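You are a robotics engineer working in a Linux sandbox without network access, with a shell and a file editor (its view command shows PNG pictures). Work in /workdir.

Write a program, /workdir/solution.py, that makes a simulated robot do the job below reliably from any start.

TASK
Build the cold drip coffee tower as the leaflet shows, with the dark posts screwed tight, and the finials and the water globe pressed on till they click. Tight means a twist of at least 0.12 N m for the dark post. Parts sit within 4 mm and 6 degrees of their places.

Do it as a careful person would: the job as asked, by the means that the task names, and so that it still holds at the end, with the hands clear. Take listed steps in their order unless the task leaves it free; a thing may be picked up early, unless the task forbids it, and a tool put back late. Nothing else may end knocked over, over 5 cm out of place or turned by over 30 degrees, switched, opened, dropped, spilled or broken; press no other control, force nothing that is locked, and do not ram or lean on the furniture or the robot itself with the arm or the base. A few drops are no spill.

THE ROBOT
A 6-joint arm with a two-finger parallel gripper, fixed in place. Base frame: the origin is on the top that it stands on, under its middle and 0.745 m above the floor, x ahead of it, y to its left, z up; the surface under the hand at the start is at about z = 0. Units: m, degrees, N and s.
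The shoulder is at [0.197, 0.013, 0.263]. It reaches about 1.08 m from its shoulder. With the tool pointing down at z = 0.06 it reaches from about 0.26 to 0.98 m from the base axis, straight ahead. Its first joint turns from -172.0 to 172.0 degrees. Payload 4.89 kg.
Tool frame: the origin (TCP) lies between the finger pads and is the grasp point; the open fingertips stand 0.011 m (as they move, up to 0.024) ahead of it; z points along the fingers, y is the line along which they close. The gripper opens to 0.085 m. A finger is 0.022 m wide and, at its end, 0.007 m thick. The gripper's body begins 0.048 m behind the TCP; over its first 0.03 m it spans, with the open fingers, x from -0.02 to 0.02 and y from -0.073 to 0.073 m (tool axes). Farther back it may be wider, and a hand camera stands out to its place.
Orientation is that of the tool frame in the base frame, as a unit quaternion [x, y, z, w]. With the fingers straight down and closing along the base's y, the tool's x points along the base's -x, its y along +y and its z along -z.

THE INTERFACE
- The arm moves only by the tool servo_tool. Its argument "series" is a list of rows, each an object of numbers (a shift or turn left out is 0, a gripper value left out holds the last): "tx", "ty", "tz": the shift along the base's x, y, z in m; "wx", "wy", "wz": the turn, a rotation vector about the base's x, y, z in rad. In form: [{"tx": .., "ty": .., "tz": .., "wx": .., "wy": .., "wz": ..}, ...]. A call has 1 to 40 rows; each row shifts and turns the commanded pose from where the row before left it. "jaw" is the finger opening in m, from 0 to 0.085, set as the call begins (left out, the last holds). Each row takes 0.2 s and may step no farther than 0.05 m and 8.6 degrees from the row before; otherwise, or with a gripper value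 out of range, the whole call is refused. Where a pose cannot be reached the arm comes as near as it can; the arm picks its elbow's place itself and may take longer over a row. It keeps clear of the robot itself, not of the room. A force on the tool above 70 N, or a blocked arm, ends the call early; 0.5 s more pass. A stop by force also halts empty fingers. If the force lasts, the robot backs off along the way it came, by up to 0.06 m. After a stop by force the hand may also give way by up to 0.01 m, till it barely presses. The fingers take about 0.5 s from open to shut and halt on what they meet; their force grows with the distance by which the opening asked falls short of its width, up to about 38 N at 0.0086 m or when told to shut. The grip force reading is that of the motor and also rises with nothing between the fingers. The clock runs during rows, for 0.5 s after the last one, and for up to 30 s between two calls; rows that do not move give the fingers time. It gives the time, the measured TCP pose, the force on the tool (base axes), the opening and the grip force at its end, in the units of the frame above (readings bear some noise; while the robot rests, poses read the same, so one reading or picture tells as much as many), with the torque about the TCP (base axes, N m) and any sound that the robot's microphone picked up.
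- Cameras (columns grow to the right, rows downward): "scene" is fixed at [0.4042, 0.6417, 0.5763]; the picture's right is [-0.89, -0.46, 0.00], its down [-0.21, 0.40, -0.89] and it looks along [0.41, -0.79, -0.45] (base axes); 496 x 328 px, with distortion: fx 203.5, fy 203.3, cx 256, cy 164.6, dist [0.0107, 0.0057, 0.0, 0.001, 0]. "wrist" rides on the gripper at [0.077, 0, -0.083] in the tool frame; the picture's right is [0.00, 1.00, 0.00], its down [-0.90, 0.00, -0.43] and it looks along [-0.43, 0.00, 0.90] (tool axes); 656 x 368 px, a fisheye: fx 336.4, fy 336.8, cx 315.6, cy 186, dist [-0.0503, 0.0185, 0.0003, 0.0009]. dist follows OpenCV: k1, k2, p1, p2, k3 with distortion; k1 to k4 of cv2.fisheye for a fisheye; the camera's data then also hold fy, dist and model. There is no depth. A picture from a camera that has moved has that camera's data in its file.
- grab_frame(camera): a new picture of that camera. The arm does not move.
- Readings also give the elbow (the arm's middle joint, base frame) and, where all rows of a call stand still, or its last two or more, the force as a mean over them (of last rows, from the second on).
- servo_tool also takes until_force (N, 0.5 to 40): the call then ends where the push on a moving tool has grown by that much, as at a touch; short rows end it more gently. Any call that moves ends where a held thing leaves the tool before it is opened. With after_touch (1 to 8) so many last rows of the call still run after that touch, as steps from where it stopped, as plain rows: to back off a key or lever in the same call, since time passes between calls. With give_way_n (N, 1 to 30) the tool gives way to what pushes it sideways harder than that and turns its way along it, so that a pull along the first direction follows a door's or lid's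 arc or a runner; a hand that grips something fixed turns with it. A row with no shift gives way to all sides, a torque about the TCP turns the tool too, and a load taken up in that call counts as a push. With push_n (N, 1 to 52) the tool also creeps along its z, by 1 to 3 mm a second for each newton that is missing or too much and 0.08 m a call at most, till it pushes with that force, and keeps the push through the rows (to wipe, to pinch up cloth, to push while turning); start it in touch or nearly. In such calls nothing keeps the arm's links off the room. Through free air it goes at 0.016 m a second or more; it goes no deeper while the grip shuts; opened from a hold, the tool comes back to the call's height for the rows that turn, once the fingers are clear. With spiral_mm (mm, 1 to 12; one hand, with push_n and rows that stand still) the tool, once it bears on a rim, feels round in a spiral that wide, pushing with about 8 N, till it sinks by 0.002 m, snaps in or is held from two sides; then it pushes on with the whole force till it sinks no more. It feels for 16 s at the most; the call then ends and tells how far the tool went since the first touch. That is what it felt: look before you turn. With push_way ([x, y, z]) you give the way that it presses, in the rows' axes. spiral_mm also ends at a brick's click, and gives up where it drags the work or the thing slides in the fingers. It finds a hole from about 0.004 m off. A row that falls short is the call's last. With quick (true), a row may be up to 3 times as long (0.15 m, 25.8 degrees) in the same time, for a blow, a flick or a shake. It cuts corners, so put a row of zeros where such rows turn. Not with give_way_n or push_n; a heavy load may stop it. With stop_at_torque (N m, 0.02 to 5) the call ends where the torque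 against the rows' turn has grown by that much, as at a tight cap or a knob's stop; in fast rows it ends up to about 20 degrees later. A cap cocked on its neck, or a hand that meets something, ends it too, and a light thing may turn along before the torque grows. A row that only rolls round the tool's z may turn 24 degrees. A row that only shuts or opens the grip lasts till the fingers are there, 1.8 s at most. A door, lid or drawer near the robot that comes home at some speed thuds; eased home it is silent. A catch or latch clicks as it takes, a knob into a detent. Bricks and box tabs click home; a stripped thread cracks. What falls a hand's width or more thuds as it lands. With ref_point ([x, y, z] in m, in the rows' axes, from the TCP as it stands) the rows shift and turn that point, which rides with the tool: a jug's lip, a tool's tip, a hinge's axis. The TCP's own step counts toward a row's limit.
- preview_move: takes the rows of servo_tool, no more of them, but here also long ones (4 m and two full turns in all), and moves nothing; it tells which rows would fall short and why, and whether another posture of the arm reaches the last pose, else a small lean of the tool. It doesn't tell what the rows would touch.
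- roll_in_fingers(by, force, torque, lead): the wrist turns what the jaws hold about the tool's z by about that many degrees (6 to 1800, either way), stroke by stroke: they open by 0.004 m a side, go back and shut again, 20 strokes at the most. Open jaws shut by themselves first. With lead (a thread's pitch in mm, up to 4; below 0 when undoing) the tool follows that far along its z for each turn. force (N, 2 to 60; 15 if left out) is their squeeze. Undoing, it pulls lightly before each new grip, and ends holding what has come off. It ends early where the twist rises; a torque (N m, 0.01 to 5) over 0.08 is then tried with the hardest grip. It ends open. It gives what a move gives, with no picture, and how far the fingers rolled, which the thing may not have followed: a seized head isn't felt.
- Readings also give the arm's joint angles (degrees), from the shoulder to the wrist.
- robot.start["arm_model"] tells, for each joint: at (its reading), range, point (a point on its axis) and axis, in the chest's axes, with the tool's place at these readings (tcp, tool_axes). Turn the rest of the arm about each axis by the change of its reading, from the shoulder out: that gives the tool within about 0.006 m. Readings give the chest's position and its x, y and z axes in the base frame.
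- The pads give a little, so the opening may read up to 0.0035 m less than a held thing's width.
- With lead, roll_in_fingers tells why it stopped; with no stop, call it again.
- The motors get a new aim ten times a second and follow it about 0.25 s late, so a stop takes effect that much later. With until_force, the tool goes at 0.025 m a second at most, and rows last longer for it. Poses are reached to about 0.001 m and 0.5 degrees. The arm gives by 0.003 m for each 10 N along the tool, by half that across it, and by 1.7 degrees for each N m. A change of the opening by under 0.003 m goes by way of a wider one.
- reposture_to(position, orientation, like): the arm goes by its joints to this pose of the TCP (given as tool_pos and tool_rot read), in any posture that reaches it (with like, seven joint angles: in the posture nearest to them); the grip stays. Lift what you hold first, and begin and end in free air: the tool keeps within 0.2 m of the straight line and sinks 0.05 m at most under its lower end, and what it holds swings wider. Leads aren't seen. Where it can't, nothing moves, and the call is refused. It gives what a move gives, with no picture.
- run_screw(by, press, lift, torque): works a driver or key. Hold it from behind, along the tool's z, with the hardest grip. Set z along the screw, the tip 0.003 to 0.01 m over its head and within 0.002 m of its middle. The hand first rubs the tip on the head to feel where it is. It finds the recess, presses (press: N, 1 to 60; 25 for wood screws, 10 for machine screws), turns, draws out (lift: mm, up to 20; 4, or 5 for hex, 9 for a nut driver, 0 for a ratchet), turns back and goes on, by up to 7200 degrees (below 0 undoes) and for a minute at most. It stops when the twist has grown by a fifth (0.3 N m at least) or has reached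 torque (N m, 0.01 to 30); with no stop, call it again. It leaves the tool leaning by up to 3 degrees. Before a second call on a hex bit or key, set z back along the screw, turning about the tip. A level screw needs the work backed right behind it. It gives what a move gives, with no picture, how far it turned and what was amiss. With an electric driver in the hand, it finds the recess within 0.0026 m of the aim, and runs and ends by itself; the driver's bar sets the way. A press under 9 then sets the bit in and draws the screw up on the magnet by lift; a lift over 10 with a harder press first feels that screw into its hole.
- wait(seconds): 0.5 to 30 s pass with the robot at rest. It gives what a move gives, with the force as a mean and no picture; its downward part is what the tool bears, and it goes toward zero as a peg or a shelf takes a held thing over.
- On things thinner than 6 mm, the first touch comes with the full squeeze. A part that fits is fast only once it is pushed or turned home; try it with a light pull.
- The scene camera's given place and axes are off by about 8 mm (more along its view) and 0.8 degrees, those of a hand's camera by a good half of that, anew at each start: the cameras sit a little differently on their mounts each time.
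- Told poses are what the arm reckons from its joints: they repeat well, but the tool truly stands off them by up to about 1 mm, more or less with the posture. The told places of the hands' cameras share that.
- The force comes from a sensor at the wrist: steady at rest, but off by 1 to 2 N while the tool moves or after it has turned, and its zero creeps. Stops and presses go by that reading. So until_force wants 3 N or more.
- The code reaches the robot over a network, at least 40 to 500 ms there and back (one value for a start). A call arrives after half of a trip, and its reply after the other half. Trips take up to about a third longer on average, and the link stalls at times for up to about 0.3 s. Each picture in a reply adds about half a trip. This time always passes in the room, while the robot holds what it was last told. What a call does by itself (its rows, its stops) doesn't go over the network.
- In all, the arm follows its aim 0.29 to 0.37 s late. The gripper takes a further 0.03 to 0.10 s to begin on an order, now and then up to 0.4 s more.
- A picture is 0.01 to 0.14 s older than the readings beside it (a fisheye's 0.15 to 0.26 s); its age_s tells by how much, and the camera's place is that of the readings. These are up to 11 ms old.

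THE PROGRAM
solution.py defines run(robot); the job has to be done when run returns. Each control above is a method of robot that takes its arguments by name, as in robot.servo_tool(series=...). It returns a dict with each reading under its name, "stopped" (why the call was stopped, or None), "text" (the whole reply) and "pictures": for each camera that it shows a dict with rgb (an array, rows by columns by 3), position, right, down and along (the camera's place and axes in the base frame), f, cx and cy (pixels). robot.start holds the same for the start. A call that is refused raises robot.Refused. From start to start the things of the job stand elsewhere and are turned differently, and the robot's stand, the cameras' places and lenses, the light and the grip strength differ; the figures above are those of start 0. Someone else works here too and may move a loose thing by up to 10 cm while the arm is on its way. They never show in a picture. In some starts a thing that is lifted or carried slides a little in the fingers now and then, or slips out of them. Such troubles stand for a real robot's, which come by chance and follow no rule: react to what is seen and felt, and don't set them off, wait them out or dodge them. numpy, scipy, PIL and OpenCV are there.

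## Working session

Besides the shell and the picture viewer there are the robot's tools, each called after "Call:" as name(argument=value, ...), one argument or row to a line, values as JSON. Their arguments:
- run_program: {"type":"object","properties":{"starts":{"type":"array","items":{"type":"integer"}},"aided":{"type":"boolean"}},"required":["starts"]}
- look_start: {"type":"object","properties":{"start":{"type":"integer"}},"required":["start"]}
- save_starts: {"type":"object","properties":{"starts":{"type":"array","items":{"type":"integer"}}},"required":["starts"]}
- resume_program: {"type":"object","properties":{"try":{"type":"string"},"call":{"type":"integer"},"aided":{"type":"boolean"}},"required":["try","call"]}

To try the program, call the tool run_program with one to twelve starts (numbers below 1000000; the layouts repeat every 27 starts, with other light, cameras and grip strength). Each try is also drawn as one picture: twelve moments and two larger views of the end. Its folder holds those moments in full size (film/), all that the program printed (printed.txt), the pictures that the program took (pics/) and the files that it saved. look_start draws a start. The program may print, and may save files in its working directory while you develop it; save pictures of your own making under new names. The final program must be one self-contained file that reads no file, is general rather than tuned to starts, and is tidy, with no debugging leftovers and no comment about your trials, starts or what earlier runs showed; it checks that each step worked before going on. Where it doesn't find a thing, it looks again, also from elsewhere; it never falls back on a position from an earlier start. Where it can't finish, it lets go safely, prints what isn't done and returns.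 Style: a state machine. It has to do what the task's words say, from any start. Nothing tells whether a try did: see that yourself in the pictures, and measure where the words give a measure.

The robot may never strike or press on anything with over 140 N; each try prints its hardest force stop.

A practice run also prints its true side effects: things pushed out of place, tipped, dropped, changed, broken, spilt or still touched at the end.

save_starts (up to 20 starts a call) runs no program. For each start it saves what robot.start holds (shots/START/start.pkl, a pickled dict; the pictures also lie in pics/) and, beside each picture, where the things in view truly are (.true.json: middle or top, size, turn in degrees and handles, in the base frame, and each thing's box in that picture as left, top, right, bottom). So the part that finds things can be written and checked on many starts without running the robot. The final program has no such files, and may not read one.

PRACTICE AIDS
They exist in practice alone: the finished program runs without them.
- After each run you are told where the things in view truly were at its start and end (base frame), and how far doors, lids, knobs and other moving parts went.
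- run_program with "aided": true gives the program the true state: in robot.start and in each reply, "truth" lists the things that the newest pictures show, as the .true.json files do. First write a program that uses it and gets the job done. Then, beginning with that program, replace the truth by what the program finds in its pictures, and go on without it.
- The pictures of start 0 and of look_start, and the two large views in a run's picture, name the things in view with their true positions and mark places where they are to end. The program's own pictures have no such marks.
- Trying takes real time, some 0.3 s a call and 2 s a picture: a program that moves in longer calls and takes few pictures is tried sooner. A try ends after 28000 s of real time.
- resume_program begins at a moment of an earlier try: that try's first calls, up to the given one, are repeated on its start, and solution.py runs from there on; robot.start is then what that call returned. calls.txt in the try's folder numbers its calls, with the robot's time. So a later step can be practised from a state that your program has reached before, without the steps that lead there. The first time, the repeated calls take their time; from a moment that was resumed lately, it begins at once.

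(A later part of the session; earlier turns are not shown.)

View /workdir/pics/m1.png

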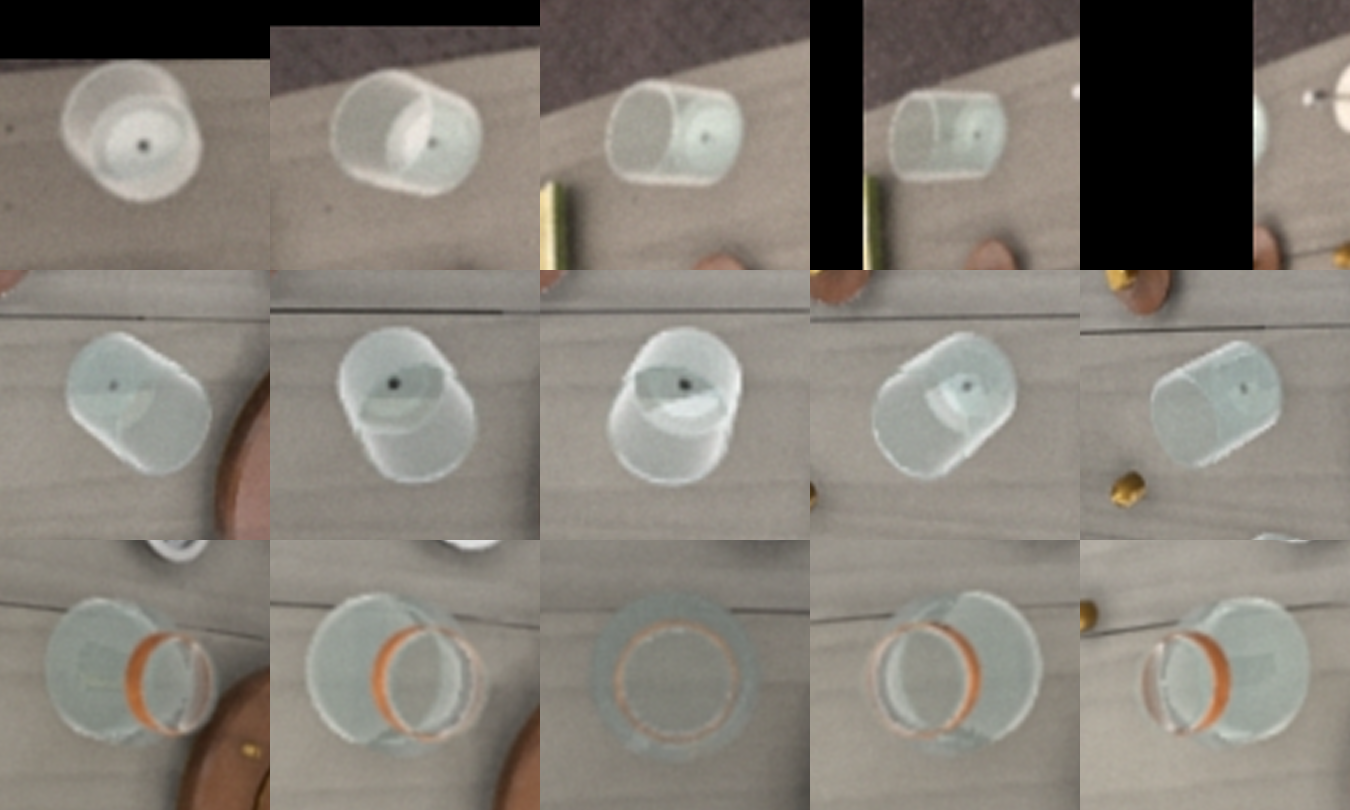

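```bash
cd /workdir; ls; wc -l src/*
```

```text
ba0.py
cal0.npy
cals.pkl
cam.py
dev.py
e1.py
e2.py
e3.py
e4.py
kin.py
lay.py
lib0.py
lib1.py
mk.sh
mont.py
ortho0.py
pics
pk.py
prof.py
reach.py
runs
shots
solution.py
src
start0
t1.py
t2.py
t3.py
t4.py
t5.py
t6.py
t7.py
t8.py
t9.py
truth.py
tune.py
  243 src/a_geometry.py
  229 src/b_vision.py
  180 src/c_finding.py
  652 total
```

```bash
cd /workdir; cat src/a_geometry.py
```

```text
"""Builds the cold drip coffee tower with a six-joint arm and its wrist camera."""
import itertools
from dataclasses import dataclass, field

import cv2
import numpy as np
from scipy.optimize import least_squares
from scipy.spatial.transform import Rotation

MM = 0.001
UP = np.array([0.0, 0.0, 1.0])


# ---------------------------------------------------------------- geometry

def polar(degrees, length=1.0):
    """The level vector (or vectors) of that heading and length."""
    angle = np.radians(degrees)
    return np.stack([length * np.cos(angle), length * np.sin(angle), 0 * angle * length], -1)


def heading(vector):
    return np.degrees(np.arctan2(vector[..., 1], vector[..., 0]))


def wrap(degrees, period=360.0):
    return (degrees + period / 2) % period - period / 2


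def unit(vector):
    return vector / (np.linalg.norm(vector, axis=-1, keepdims=True) + 1e-12)


def turn(axes, degrees):
    return Rotation.from_euler(axes, degrees, degrees=True).as_matrix()


class Pose:
    """A place p and a rotation matrix R."""

    def __init__(self, p=(0, 0, 0), R=np.eye(3)):
        self.p = np.array(p, float)
        self.R = R

    def __matmul__(self, other):
        return Pose(self(other.p), self.R @ other.R)

    def __call__(self, points):
        return np.asarray(points) @ self.R.T + self.p

    def local(self, points):
        return (np.asarray(points) - self.p) @ self.R

    def inverse(self):
        return Pose(-self.p @ self.R, self.R.T)

    def shifted(self, shift):
        return Pose(self.p + shift, self.R)

    def twisted(self, twist, pivot):
        """Shifted by twist[:3] and turned by twist[3:] about the pivot."""
        R = Rotation.from_rotvec(twist[3:]).as_matrix()
        return Pose(pivot + R @ (self.p - pivot) + twist[:3], R @ self.R)

    @property
    def yaw(self):
        return heading(self.R[:, 0])

    @property
    def lean(self):
        return np.degrees(np.arccos(np.clip(self.R[2, 2], -1, 1)))


def standing(place, yaw=0.0):
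    return Pose(place, turn('z', yaw))


def ray_hits(points, eye, cylinders):
    """Which points are hidden from the eye by upright cylinders (x, y, radius, bottom, top)."""
    x, y, radius, bottom, top = (column[:, None] for column in np.asarray(cylinders).T)
    way = eye - points + 1e-9
    dx, dy = points[:, 0] - x, points[:, 1] - y
    square = way[:, 0] ** 2 + way[:, 1] ** 2
    middle = -(dx * way[:, 0] + dy * way[:, 1]) / square
    spread = middle ** 2 - (dx ** 2 + dy ** 2 - radius ** 2) / square
    half = np.sqrt(np.maximum(spread, 0))
    low, high = (bottom - points[:, 2]) / way[:, 2], (top - points[:, 2]) / way[:, 2]
    enter = np.maximum(np.maximum(middle - half, np.minimum(low, high)), 0)
    leave = np.minimum(np.minimum(middle + half, np.maximum(low, high)), 1)
    return (leave > enter).any(0)


# ---------------------------------------------------------------- shapes
# An edge sample is a row of: point, tangent, the normals of the two faces that meet there, and
# whether the edge shows even where it is not on the outline. Sizes are given in mm.

def edge_rows(points, tangents, normal_a, normal_b, shows):
    columns = np.broadcast_arrays(points * MM, tangents, normal_a, normal_b)
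    rows = np.concatenate(columns, -1).reshape(-1, 12)
    return np.c_[rows, np.full(len(rows), shows)]


def round_of(radius):
    """Outward and tangent directions at even steps round a circle."""
    angles = np.linspace(0, 360, int(np.clip(4 * radius, 20, 180)), endpoint=False)
    return polar(angles), polar(angles + 90)


def rim(radius, height, at=(0, 0, 0), facing=UP):
    """A circle that shows on a surface: a crease, a lip or a change of colour."""
    out, along = round_of(radius)
    return edge_rows(radius * out + height * UP + at, along, facing, facing, True)


def turned(profile, at=(0, 0, 0)):
    """Edge samples of a solid of revolution; the profile holds (radius, height), from below."""
    corners = np.array([(0, profile[0][1]), *profile, (0, profile[-1][1])], float)
    steps = np.diff(corners, axis=0)
    normals = unit(steps[:, ::-1] * [1, -1])
    rows = []
    for (radius, height), before, after in zip(corners[1:-1], normals, normals[1:]):
        if before[0] * after[1] - before[1] * after[0] > 0:
            out, along = round_of(radius)
            rows.append(edge_rows(radius * out + height * UP + at, along,
                                  before[0] * out + before[1] * UP,
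                                  after[0] * out + after[1] * UP, False))
    angles = np.arange(0.0, 360, 5)
    for start, step, normal in zip(corners, steps, normals):
        count = int(abs(step[1]) / 1.5)
        for radius, height in start + np.outer((np.arange(count) + 0.5) / max(count, 1), step):
            rows.append(edge_rows(polar(angles, radius) + height * UP + at,
                                  unit(polar(angles, step[0]) + step[1] * UP),
                                  polar(angles - 2.5, normal[0]) + normal[1] * UP,
                                  polar(angles + 2.5, normal[0]) + normal[1] * UP, False))
    return np.vstack(rows)


def slab(outline, thickness):
    """Edge samples of a flat plate; the outline runs anticlockwise in short steps."""
    along = unit(np.roll(outline, -1, 0) - np.roll(outline, 1, 0))
    out = np.cross(along, UP)
    return np.vstack([edge_rows(outline + thickness * UP, along, UP, out, False),
                      edge_rows(outline, along, out, -UP, False)])


class Shape:
    """Edges to see a thing by, a hull of cylinders to keep clear of, and its profile."""

    def __init__(self, hull, profile=None, edges=(), clear=False, symmetry=0):
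        self.hull = np.array(hull, float) * MM
        self.edges = np.vstack([*edges, *([turned(profile)] if profile else [])])
        self.clear = clear
        self.symmetry = symmetry
        self.height = self.hull[:, 4].max()
        self.radius = (np.hypot(*self.hull[:, :2].T) + self.hull[:, 2]).max()
        self.core = [np.array([0, 0, min(r0, r1) - 0.5, z0 + 0.2, z1 - 0.2]) * MM
                     for (r0, z0), (r1, z1) in zip(profile or [], (profile or [])[1:])
                     if z1 - z0 > 0.5 and min(r0, r1) > 1]

    def contour(self, eye):
        """The points and tangents of the edges that show from the eye (all in own axes)."""
        sight = eye - self.edges[:, :3]
        a = np.einsum('ij,ij->i', sight, self.edges[:, 6:9]) > 0
        b = np.einsum('ij,ij->i', sight, self.edges[:, 9:12]) > 0
        marked = self.edges[:, 12] > 0
        seen = self.edges[(a != b) | marked & (a | self.clear)]
        if self.core:
            seen = seen[~ray_hits(seen[:, :3], eye, self.core) | (seen[:, 12] > 0) & self.clear]
        return seen[:, :3], seen[:, 3:6]


def stack(*layers):
    """A hull of coaxial cylinders from (radius, top) pairs."""
    bottoms = [0] + [top for _, top in layers]
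    return [(0, 0, radius, bottom, top) for (radius, top), bottom in zip(layers, bottoms)]


POST_CIRCLE = 64
CORNERS = (0.0, 120.0, 240.0)
PEGS = list(itertools.product((-60, 0, 60), (-30, 30)))


def three_armed_plate(hole):
    hub, half = 33.5, 12.8
    side = np.c_[np.arange(np.sqrt(hub ** 2 - half ** 2), POST_CIRCLE, 1.5)] * [1, 0, 0]
    root = np.degrees(np.arcsin(half / hub))
    arm = np.vstack([side - [0, half, 0],
                     polar(np.linspace(-90, 90, 27), half) + [POST_CIRCLE, 0, 0],
                     side[::-1] + [0, half, 0],
                     polar(np.linspace(root, 120 - root, 30)[1:-1], hub)])
    outline = np.vstack([arm @ turn('z', corner).T for corner in CORNERS])
    holes = [rim(4.6, 10, polar(corner, POST_CIRCLE)) for corner in CORNERS]
    hull = [(*polar(corner, reach)[:2], half + 1, 0, 10)
            for corner in CORNERS for reach in (38, 51, POST_CIRCLE)]
    return Shape(hull + stack((hub, 10)), edges=[slab(outline, 10), rim(hole, 10), *holes],
                 symmetry=120)


def post_rack(length=166, width=105):
    corners = np.array([(-1, -1, 0), (1, -1, 0), (1, 1, 0), (-1, 1, 0)]) * [length / 2, width / 2, 0]
    outline = np.vstack([np.linspace(a, b, 50, endpoint=False)
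                         for a, b in zip(corners, np.roll(corners, -1, 0))])
    hull = [(x, 0, 53, 0, 20) for x in (-30, 0, 30)]
    hull += [(x, y, radius, 0, top) for x, y in PEGS for radius, top in ((26, 20), (4, 36))]
    return Shape(hull, edges=[slab(outline, 20)], symmetry=180)


def tower_base():
    studs = [turned([(2.6, 24), (2.6, 33), (2, 35)], polar(corner, POST_CIRCLE)) for corner in CORNERS]
    return Shape(stack((88, 25), (42, 29)), [(85.5, 0), (88, 6.5), (88, 20), (84, 24)],
                 [rim(38.2, 26.8), rim(41.2, 28.8), *studs], symmetry=120)


SHAPES = {
    'base': tower_base(),
    'rack': post_rack(),
    'block': Shape(stack((26, 34)), [(26, 0), (26, 33.5)], [rim(8.2, 33.5)]),
    'dark post': Shape(stack((11.5, 92), (4, 118)),
                       [(11.2, 0), (11.1, 18), (10.2, 24), (11, 48), (10.1, 76), (11.1, 82), (11.1, 92),
                        (4, 92), (4, 117), (3.3, 118)]),
    'pale post': Shape(stack((9.5, 104), (4, 124)),
                       [(9.1, 0), (9.1, 20), (8.4, 26), (9.1, 52), (8.3, 88), (9.2, 94), (9.2, 104),
                        (4, 104), (4, 123), (3.3, 124)]),
    'carafe': Shape(stack((37, 52), (24, 82)),
                    [(34.8, 0), (36.8, 4), (36.8, 39), (21, 60), (22.7, 60), (22.7, 74.5), (22.5, 82)],
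                    [rim(22.7, 74.5), rim(22.5, 82)], clear=True),
    'ring plate': three_armed_plate(18.7),
    'glass': Shape(stack((26, 70)), [(18, 0), (18, 8), (26.2, 8), (26, 70)], [rim(26, 70)], clear=True),
    'filter': Shape(stack((22, 5), (5, 49)),
                    [(22, 4), (22, 4.8), (2.5, 4.8), (2.5, 35.2), (4.8, 35.2), (4.8, 46.5), (2.5, 49)]),
    'dish': Shape(stack((27, 17)), edges=[rim(27.2, 16.8), rim(20.8, 16.8)]),
    'valve plate': three_armed_plate(8),
    'finial': Shape(stack((9, 25)), [(8.8, 0), (8.8, 12.8), (7.4, 18), (4.5, 22), (1, 25)]),
    'valve': Shape(stack((7.5, 29), (14, 39), (8, 52)),
                   [(1.5, 0), (4.5, 9), (4.7, 12), (7.1, 16), (7.1, 30), (13.7, 30), (13.7, 39), (7.5, 39),
                    (8.5, 44), (6.5, 52)]),
    'globe': Shape(stack((20, 13), (42, 62), (26, 79)),
                   [(20, 0), (20, 13.2), (35, 22), (41.3, 37), (40, 48.2), (26, 62.5), (26.4, 79)],
                   [rim(26.4, 79)], clear=True),
    'lid': Shape(stack((28, 14), (9, 31)),
                 [(21, 0), (21, 6.7), (28, 6.7), (28, 9), (4.7, 14), (4.7, 20.5), (8.7, 20.5), (8.7, 27),
                  (6.2, 31)]),
}
```

```bash
cd /workdir; cat src/b_vision.py
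```

```text
# ---------------------------------------------------------------- vision

CAMERA_MOUNT = Pose((0.077, 0, -0.0828),
                    np.array([(0, 1, 0), (-0.9026, 0, -0.4305), (-0.4305, 0, 0.9026)]).T)


def sample(image, pixels):
    """The image's values at these pixels, interpolated; zero outside it."""
    flat = np.asarray(pixels, np.float32).reshape(-1, 2)
    padded = np.resize(flat, (-(-max(len(flat), 1) // 512), 512, 2))
    values = cv2.remap(image, padded, None, cv2.INTER_LINEAR).reshape(-1, *image.shape[2:])
    return values[:len(flat)].reshape(*np.shape(pixels)[:-1], *image.shape[2:])


def fingertip_advance(width):
    """How far the fingertips stand ahead of the TCP at that opening."""
    return 0.011 + 0.057 * (np.sqrt(1 - ((width / 2 - 0.0055) / 0.057) ** 2) - np.cos(np.radians(40)))


def edge_tensor(colour):
    """The colour gradient's structure tensor (xx, xy, yy), with hue weighing more than shade."""
    grey = colour.mean(2, keepdims=True)
    image = cv2.GaussianBlur(grey + 2 * (colour - grey), (0, 0), 0.7)
    dx = cv2.Scharr(image, -1, 1, 0) / 32
    dy = cv2.Scharr(image, -1, 0, 1) / 32
    return np.dstack([(dx * dx).mean(2), (dx * dy).mean(2), (dy * dy).mean(2)])


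def edge_field(tensor, faint=0.025):
    """Edge strength from 0 to 1, as a vector of twice the edge normal's angle."""
    xx, xy, yy = np.moveaxis(tensor, 2, 0)
    return np.dstack([xx - yy, 2 * xy]) / (xx + yy + faint ** 2)[..., None]


class View:
    """A wrist picture with its camera, the tool's pose and the opening when it was taken."""

    def __init__(self, picture, width, correction=Pose()):
        left, _, right = np.linalg.svd(np.array([picture[k] for k in ('right', 'down', 'along')]).T)
        self.told = Pose(picture['position'], left @ right)
        self.tool = self.told @ CAMERA_MOUNT.inverse()
        self.focal = np.array([picture['f'], picture['fy']])
        self.centre = np.array([picture['cx'], picture['cy']])
        self.lens = np.r_[picture['dist'][::-1], 1]
        self.width = width
        self.rgb = picture['rgb']
        self.correct(correction)
        self.colour = self.rgb.astype(np.float32) / self.table_colour()
        self.tensor = edge_tensor(self.colour)
        self.edges = edge_field(self.tensor)

    def correct(self, correction):
        """Applies the measured error of the camera's mount, and masks the fingers anew."""
        self.camera = self.told @ correction
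        self.free = np.zeros(self.rgb.shape[:2], np.float32)
        self.free[3:-3, 3:-3] = 1
        tip, pad = fingertip_advance(self.width), self.width / 2
        blocks = [(0.012, -0.0005, 0.009, 0.001, -0.04), (0.012, 0.002, 0.017, -0.018, -0.04),
                  (0.021, -0.002, 0.032, -0.035, -0.06)]
        for side, (half, inner, outer, front, back) in itertools.product((-1, 1), blocks):
            box = itertools.product((-half, half), (side * (pad + inner), side * (pad + outer)),
                                    (tip + front, tip + back))
            pixels = self.project(self.tool(list(box))).round().astype(np.int32)
            cv2.fillConvexPoly(self.free, cv2.convexHull(pixels), 0)

    def table_colour(self):
        """The commonest near-grey colour of the picture."""
        pixels = self.rgb[::4, ::4][self.free[::4, ::4] > 0].astype(np.float32) + 1
        logs = np.log(pixels)
        greyish = (np.ptp(logs, axis=1) < 0.35) & (pixels[:, 1] > 70) & (pixels[:, 1] < 200)
        return np.median(pixels[greyish] if greyish.any() else pixels, axis=0)

    def project(self, points, camera=None):
        local = (camera or self.camera).local(points)
        off_axis = np.hypot(local[..., 0], local[..., 1]) + 1e-12
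        angle = np.minimum(np.arctan2(off_axis, local[..., 2]), 1.6)
        scale = angle * np.polyval(self.lens, angle ** 2) / off_axis
        return local[..., :2] * scale[..., None] * self.focal + self.centre

    def sight(self, pixels):
        """The directions of these pixels' rays, in the camera's axes."""
        flat = (pixels - self.centre) / self.focal
        angle = bent = np.linalg.norm(flat, axis=-1, keepdims=True)
        for _ in range(6):
            angle = bent / np.polyval(self.lens, angle ** 2)
        return np.concatenate([unit(flat) * np.sin(angle), np.cos(angle)], -1)

    def outline(self, shape, pose, others=()):
        """The edge points of a shape that this view should show, with their normals in it."""
        points, tangents = shape.contour(pose.local(self.camera.p))
        points, tangents = pose(points), tangents @ pose.R.T
        pixels = self.project(points)
        along = self.project(points + MM * tangents) - pixels
        shown = sample(self.free, pixels) > 0.99
        for other in others:
            if shown.any():
                hull = other.shape.hull + np.array([0, 0, 1.5, 1, 0]) * MM
                shown[shown] = ~ray_hits(other.pose.local(points[shown]),
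                                         other.pose.local(self.camera.p), hull)
        return points[shown], unit(along[shown])[:, ::-1] * [1, -1]

    def agreement(self, pixels, normals, edges=None):
        """From -1 to 1: how well an edge with that normal shows at each pixel."""
        doubled = np.stack([normals[:, 0] ** 2 - normals[:, 1] ** 2, 2 * normals[:, 0] * normals[:, 1]], -1)
        return (sample(self.edges if edges is None else edges, pixels) * doubled).sum(-1)

    def nearest_edges(self, pixels, normals, reach):
        """The distance along each normal to the likeliest edge, and that edge's weight."""
        steps = np.arange(-reach - 1, reach + 1.01, 0.5)
        tensors = sample(self.tensor, pixels[:, None] + steps[:, None] * normals[:, None])
        nx, ny = normals.T[:, :, None]
        slope = np.sqrt(np.maximum(tensors[..., 0] * nx * nx + 2 * tensors[..., 1] * nx * ny
                                   + tensors[..., 2] * ny * ny, 0))
        before, here, after = slope[:, :-4], slope[:, 2:-2], slope[:, 4:]
        peaks = (here >= slope[:, 1:-3]) & (here > slope[:, 3:-1]) & (2 * here > before + after)
        best = np.argmax(peaks * here * np.exp(-(steps[2:-2] / reach) ** 2), axis=1)
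        before, here, after, found = (a[np.arange(len(best)), best] for a in (before, here, after, peaks))
        fine = np.clip(0.5 * (after - before) / np.maximum(2 * here - before - after, 1e-6), -0.5, 0.5)
        offsets = steps[2:-2][best] + fine
        weights = self.agreement(pixels + offsets[:, None] * normals, normals)
        return offsets, found * np.maximum(weights, 0) ** 2


def freedoms(axes=np.eye(3), **spreads):
    """The ways a pose may be off, as twists of one spread: x, y, z in mm, rx, ry, rz in degrees."""
    twists = np.zeros((len(spreads), 6))
    for twist, (name, spread) in zip(twists, spreads.items()):
        axis = axes[:, 'xyz'.index(name[-1])]
        twist[:] = np.r_[0 * axis, np.radians(spread) * axis] if name[0] == 'r' else np.r_[spread * MM * axis, 0 * axis]
    return twists


@dataclass
class Fit:
    pose: Pose
    score: float
    points: int


def fit(shape, start, views, twists, others=(), pivot=None):
    """Moves a shape by up to some 2.5 spreads along the twists till its edges match the views."""
    pivot = start.p if pivot is None else pivot

    def linearise(amounts):
        pose = start.twisted(amounts @ twists, pivot)
        for view in views:
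            points, normals = view.outline(shape, pose, others)
            pixels = view.project(points)
            moves = twists[:, None, :3] + np.cross(twists[:, None, 3:], points - pivot - amounts @ twists[:, :3])
            yield view, pixels, normals, (view.project(points + 0.01 * moves) - pixels) / 0.01

    amounts = np.zeros(len(twists))
    seen = [entry for entry in linearise(amounts) if len(entry[1])]
    if sum(len(entry[1]) for entry in seen) < 12:
        return Fit(start, 0.0, 0)

    swing = np.max([np.linalg.norm(slopes, axis=2).mean(1) for *_, slopes in seen], axis=0)
    counts = np.ceil(2.5 * swing / 1.5)
    while np.prod(2 * counts + 1) > 6000:
        counts[np.argmax(counts)] -= 1
    trials = np.stack(np.meshgrid(*[np.linspace(-2.5, 2.5, 2 * int(n) + 1) for n in counts]), -1)
    trials = trials.reshape(-1, len(twists))
    blur = float(np.clip(np.max(2.5 * swing / counts) / 2, 0.7, 3))
    total, used = 0, 0
    for view, pixels, normals, slopes in seen:
        some = slice(None, None, 1 + len(pixels) // 100)
        moved = pixels[some] + np.tensordot(trials, slopes[:, some], 1)
        total = total + view.agreement(moved, normals[some], cv2.GaussianBlur(view.edges, (0, 0), blur)).sum(1)
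        used += moved.shape[1]
    amounts = trials[np.argmax(total / used - 0.008 * (trials ** 2).sum(1))]

    for reach in (2 * blur + 1.5, 3.0, 2.5, 2.0, 2.0, 1.5):
        normal, pull = np.eye(len(twists)), -amounts
        for view, pixels, normals, slopes in linearise(amounts):
            if len(pixels):
                offsets, weights = view.nearest_edges(pixels, normals, reach)
                rows = (slopes * normals).sum(2)
                weighted = rows * weights / (1 + (2.5 * offsets / reach) ** 2) / 3
                normal, pull = normal + weighted @ rows.T, pull + weighted @ offsets
        amounts = amounts + np.linalg.solve(normal, pull)
    marks = np.concatenate([view.agreement(pixels, normals) for view, pixels, normals, _ in linearise(amounts)])
    return Fit(start.twisted(amounts @ twists, pivot), float(marks.sum() / max(len(marks), 12)), len(marks))


def measure_mount(views, shape, pose):
    """The error of the camera's mount, from spots that several views share.

    These tell little of the camera's height, so that is set by a shape that stands on the table.
    """
    sift = cv2.SIFT_create(contrastThreshold=0.02, enable_precise_upscale=True)
    features = []
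    for view in views:
        spots, marks = sift.detectAndCompute(cv2.cvtColor(view.rgb, cv2.COLOR_RGB2GRAY),
                                             cv2.erode(view.free, np.ones((9, 9))).astype(np.uint8))
        if len(spots) > 1:
            features.append((view.told, view.sight(np.array([spot.pt for spot in spots])), marks))
    pairs = []
    for (told_a, rays_a, marks_a), (told_b, rays_b, marks_b) in itertools.combinations(features, 2):
        matches = np.array([(best.queryIdx, best.trainIdx) for best, second
                            in cv2.BFMatcher().knnMatch(marks_a, marks_b, k=2)
                            if best.distance < 0.7 * second.distance]).reshape(-1, 2).astype(int)
        pairs.append((told_a, rays_a[matches[:, 0]], told_b, rays_b[matches[:, 1]]))

    def correction(error, depth):
        """Shifts the camera along the tool's axes (mm) and turns it (mrad)."""
        return Pose(np.r_[error[:2], depth] * MM @ CAMERA_MOUNT.R,
                    Rotation.from_rotvec(error[2:] * MM).as_matrix())

    def misses(error, depth):
        result, mount = [error / 30], correction(error, depth)
        for told_a, rays_a, told_b, rays_b in pairs:
            a, b = told_a @ mount, told_b @ mount
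            u, v, between = rays_a @ a.R.T, rays_b @ b.R.T, unit(b.p - a.p)
            plane_u, plane_v = np.cross(between, u), np.cross(between, v)
            result.append((plane_u * v).sum(1) / np.sqrt((plane_u ** 2 + plane_v ** 2).sum(1))
                          * views[0].focal[0])
        return np.concatenate(result)

    error, depth = np.zeros(5), 0.0
    for scale, spread in ((2.0, 5), (0.5, 2), (0.3, 1), (0.3, 1)):
        error = least_squares(misses, error, loss='cauchy', f_scale=scale, args=(depth,)).x
        for view in views:
            view.correct(correction(error, depth))
        pose = fit(shape, pose, views, freedoms(x=spread, y=spread, z=spread, rz=2)).pose
        depth += pose.p[2] / MM
        pose = pose.shifted(-pose.p[2] * UP)
    return correction(error, depth)
```

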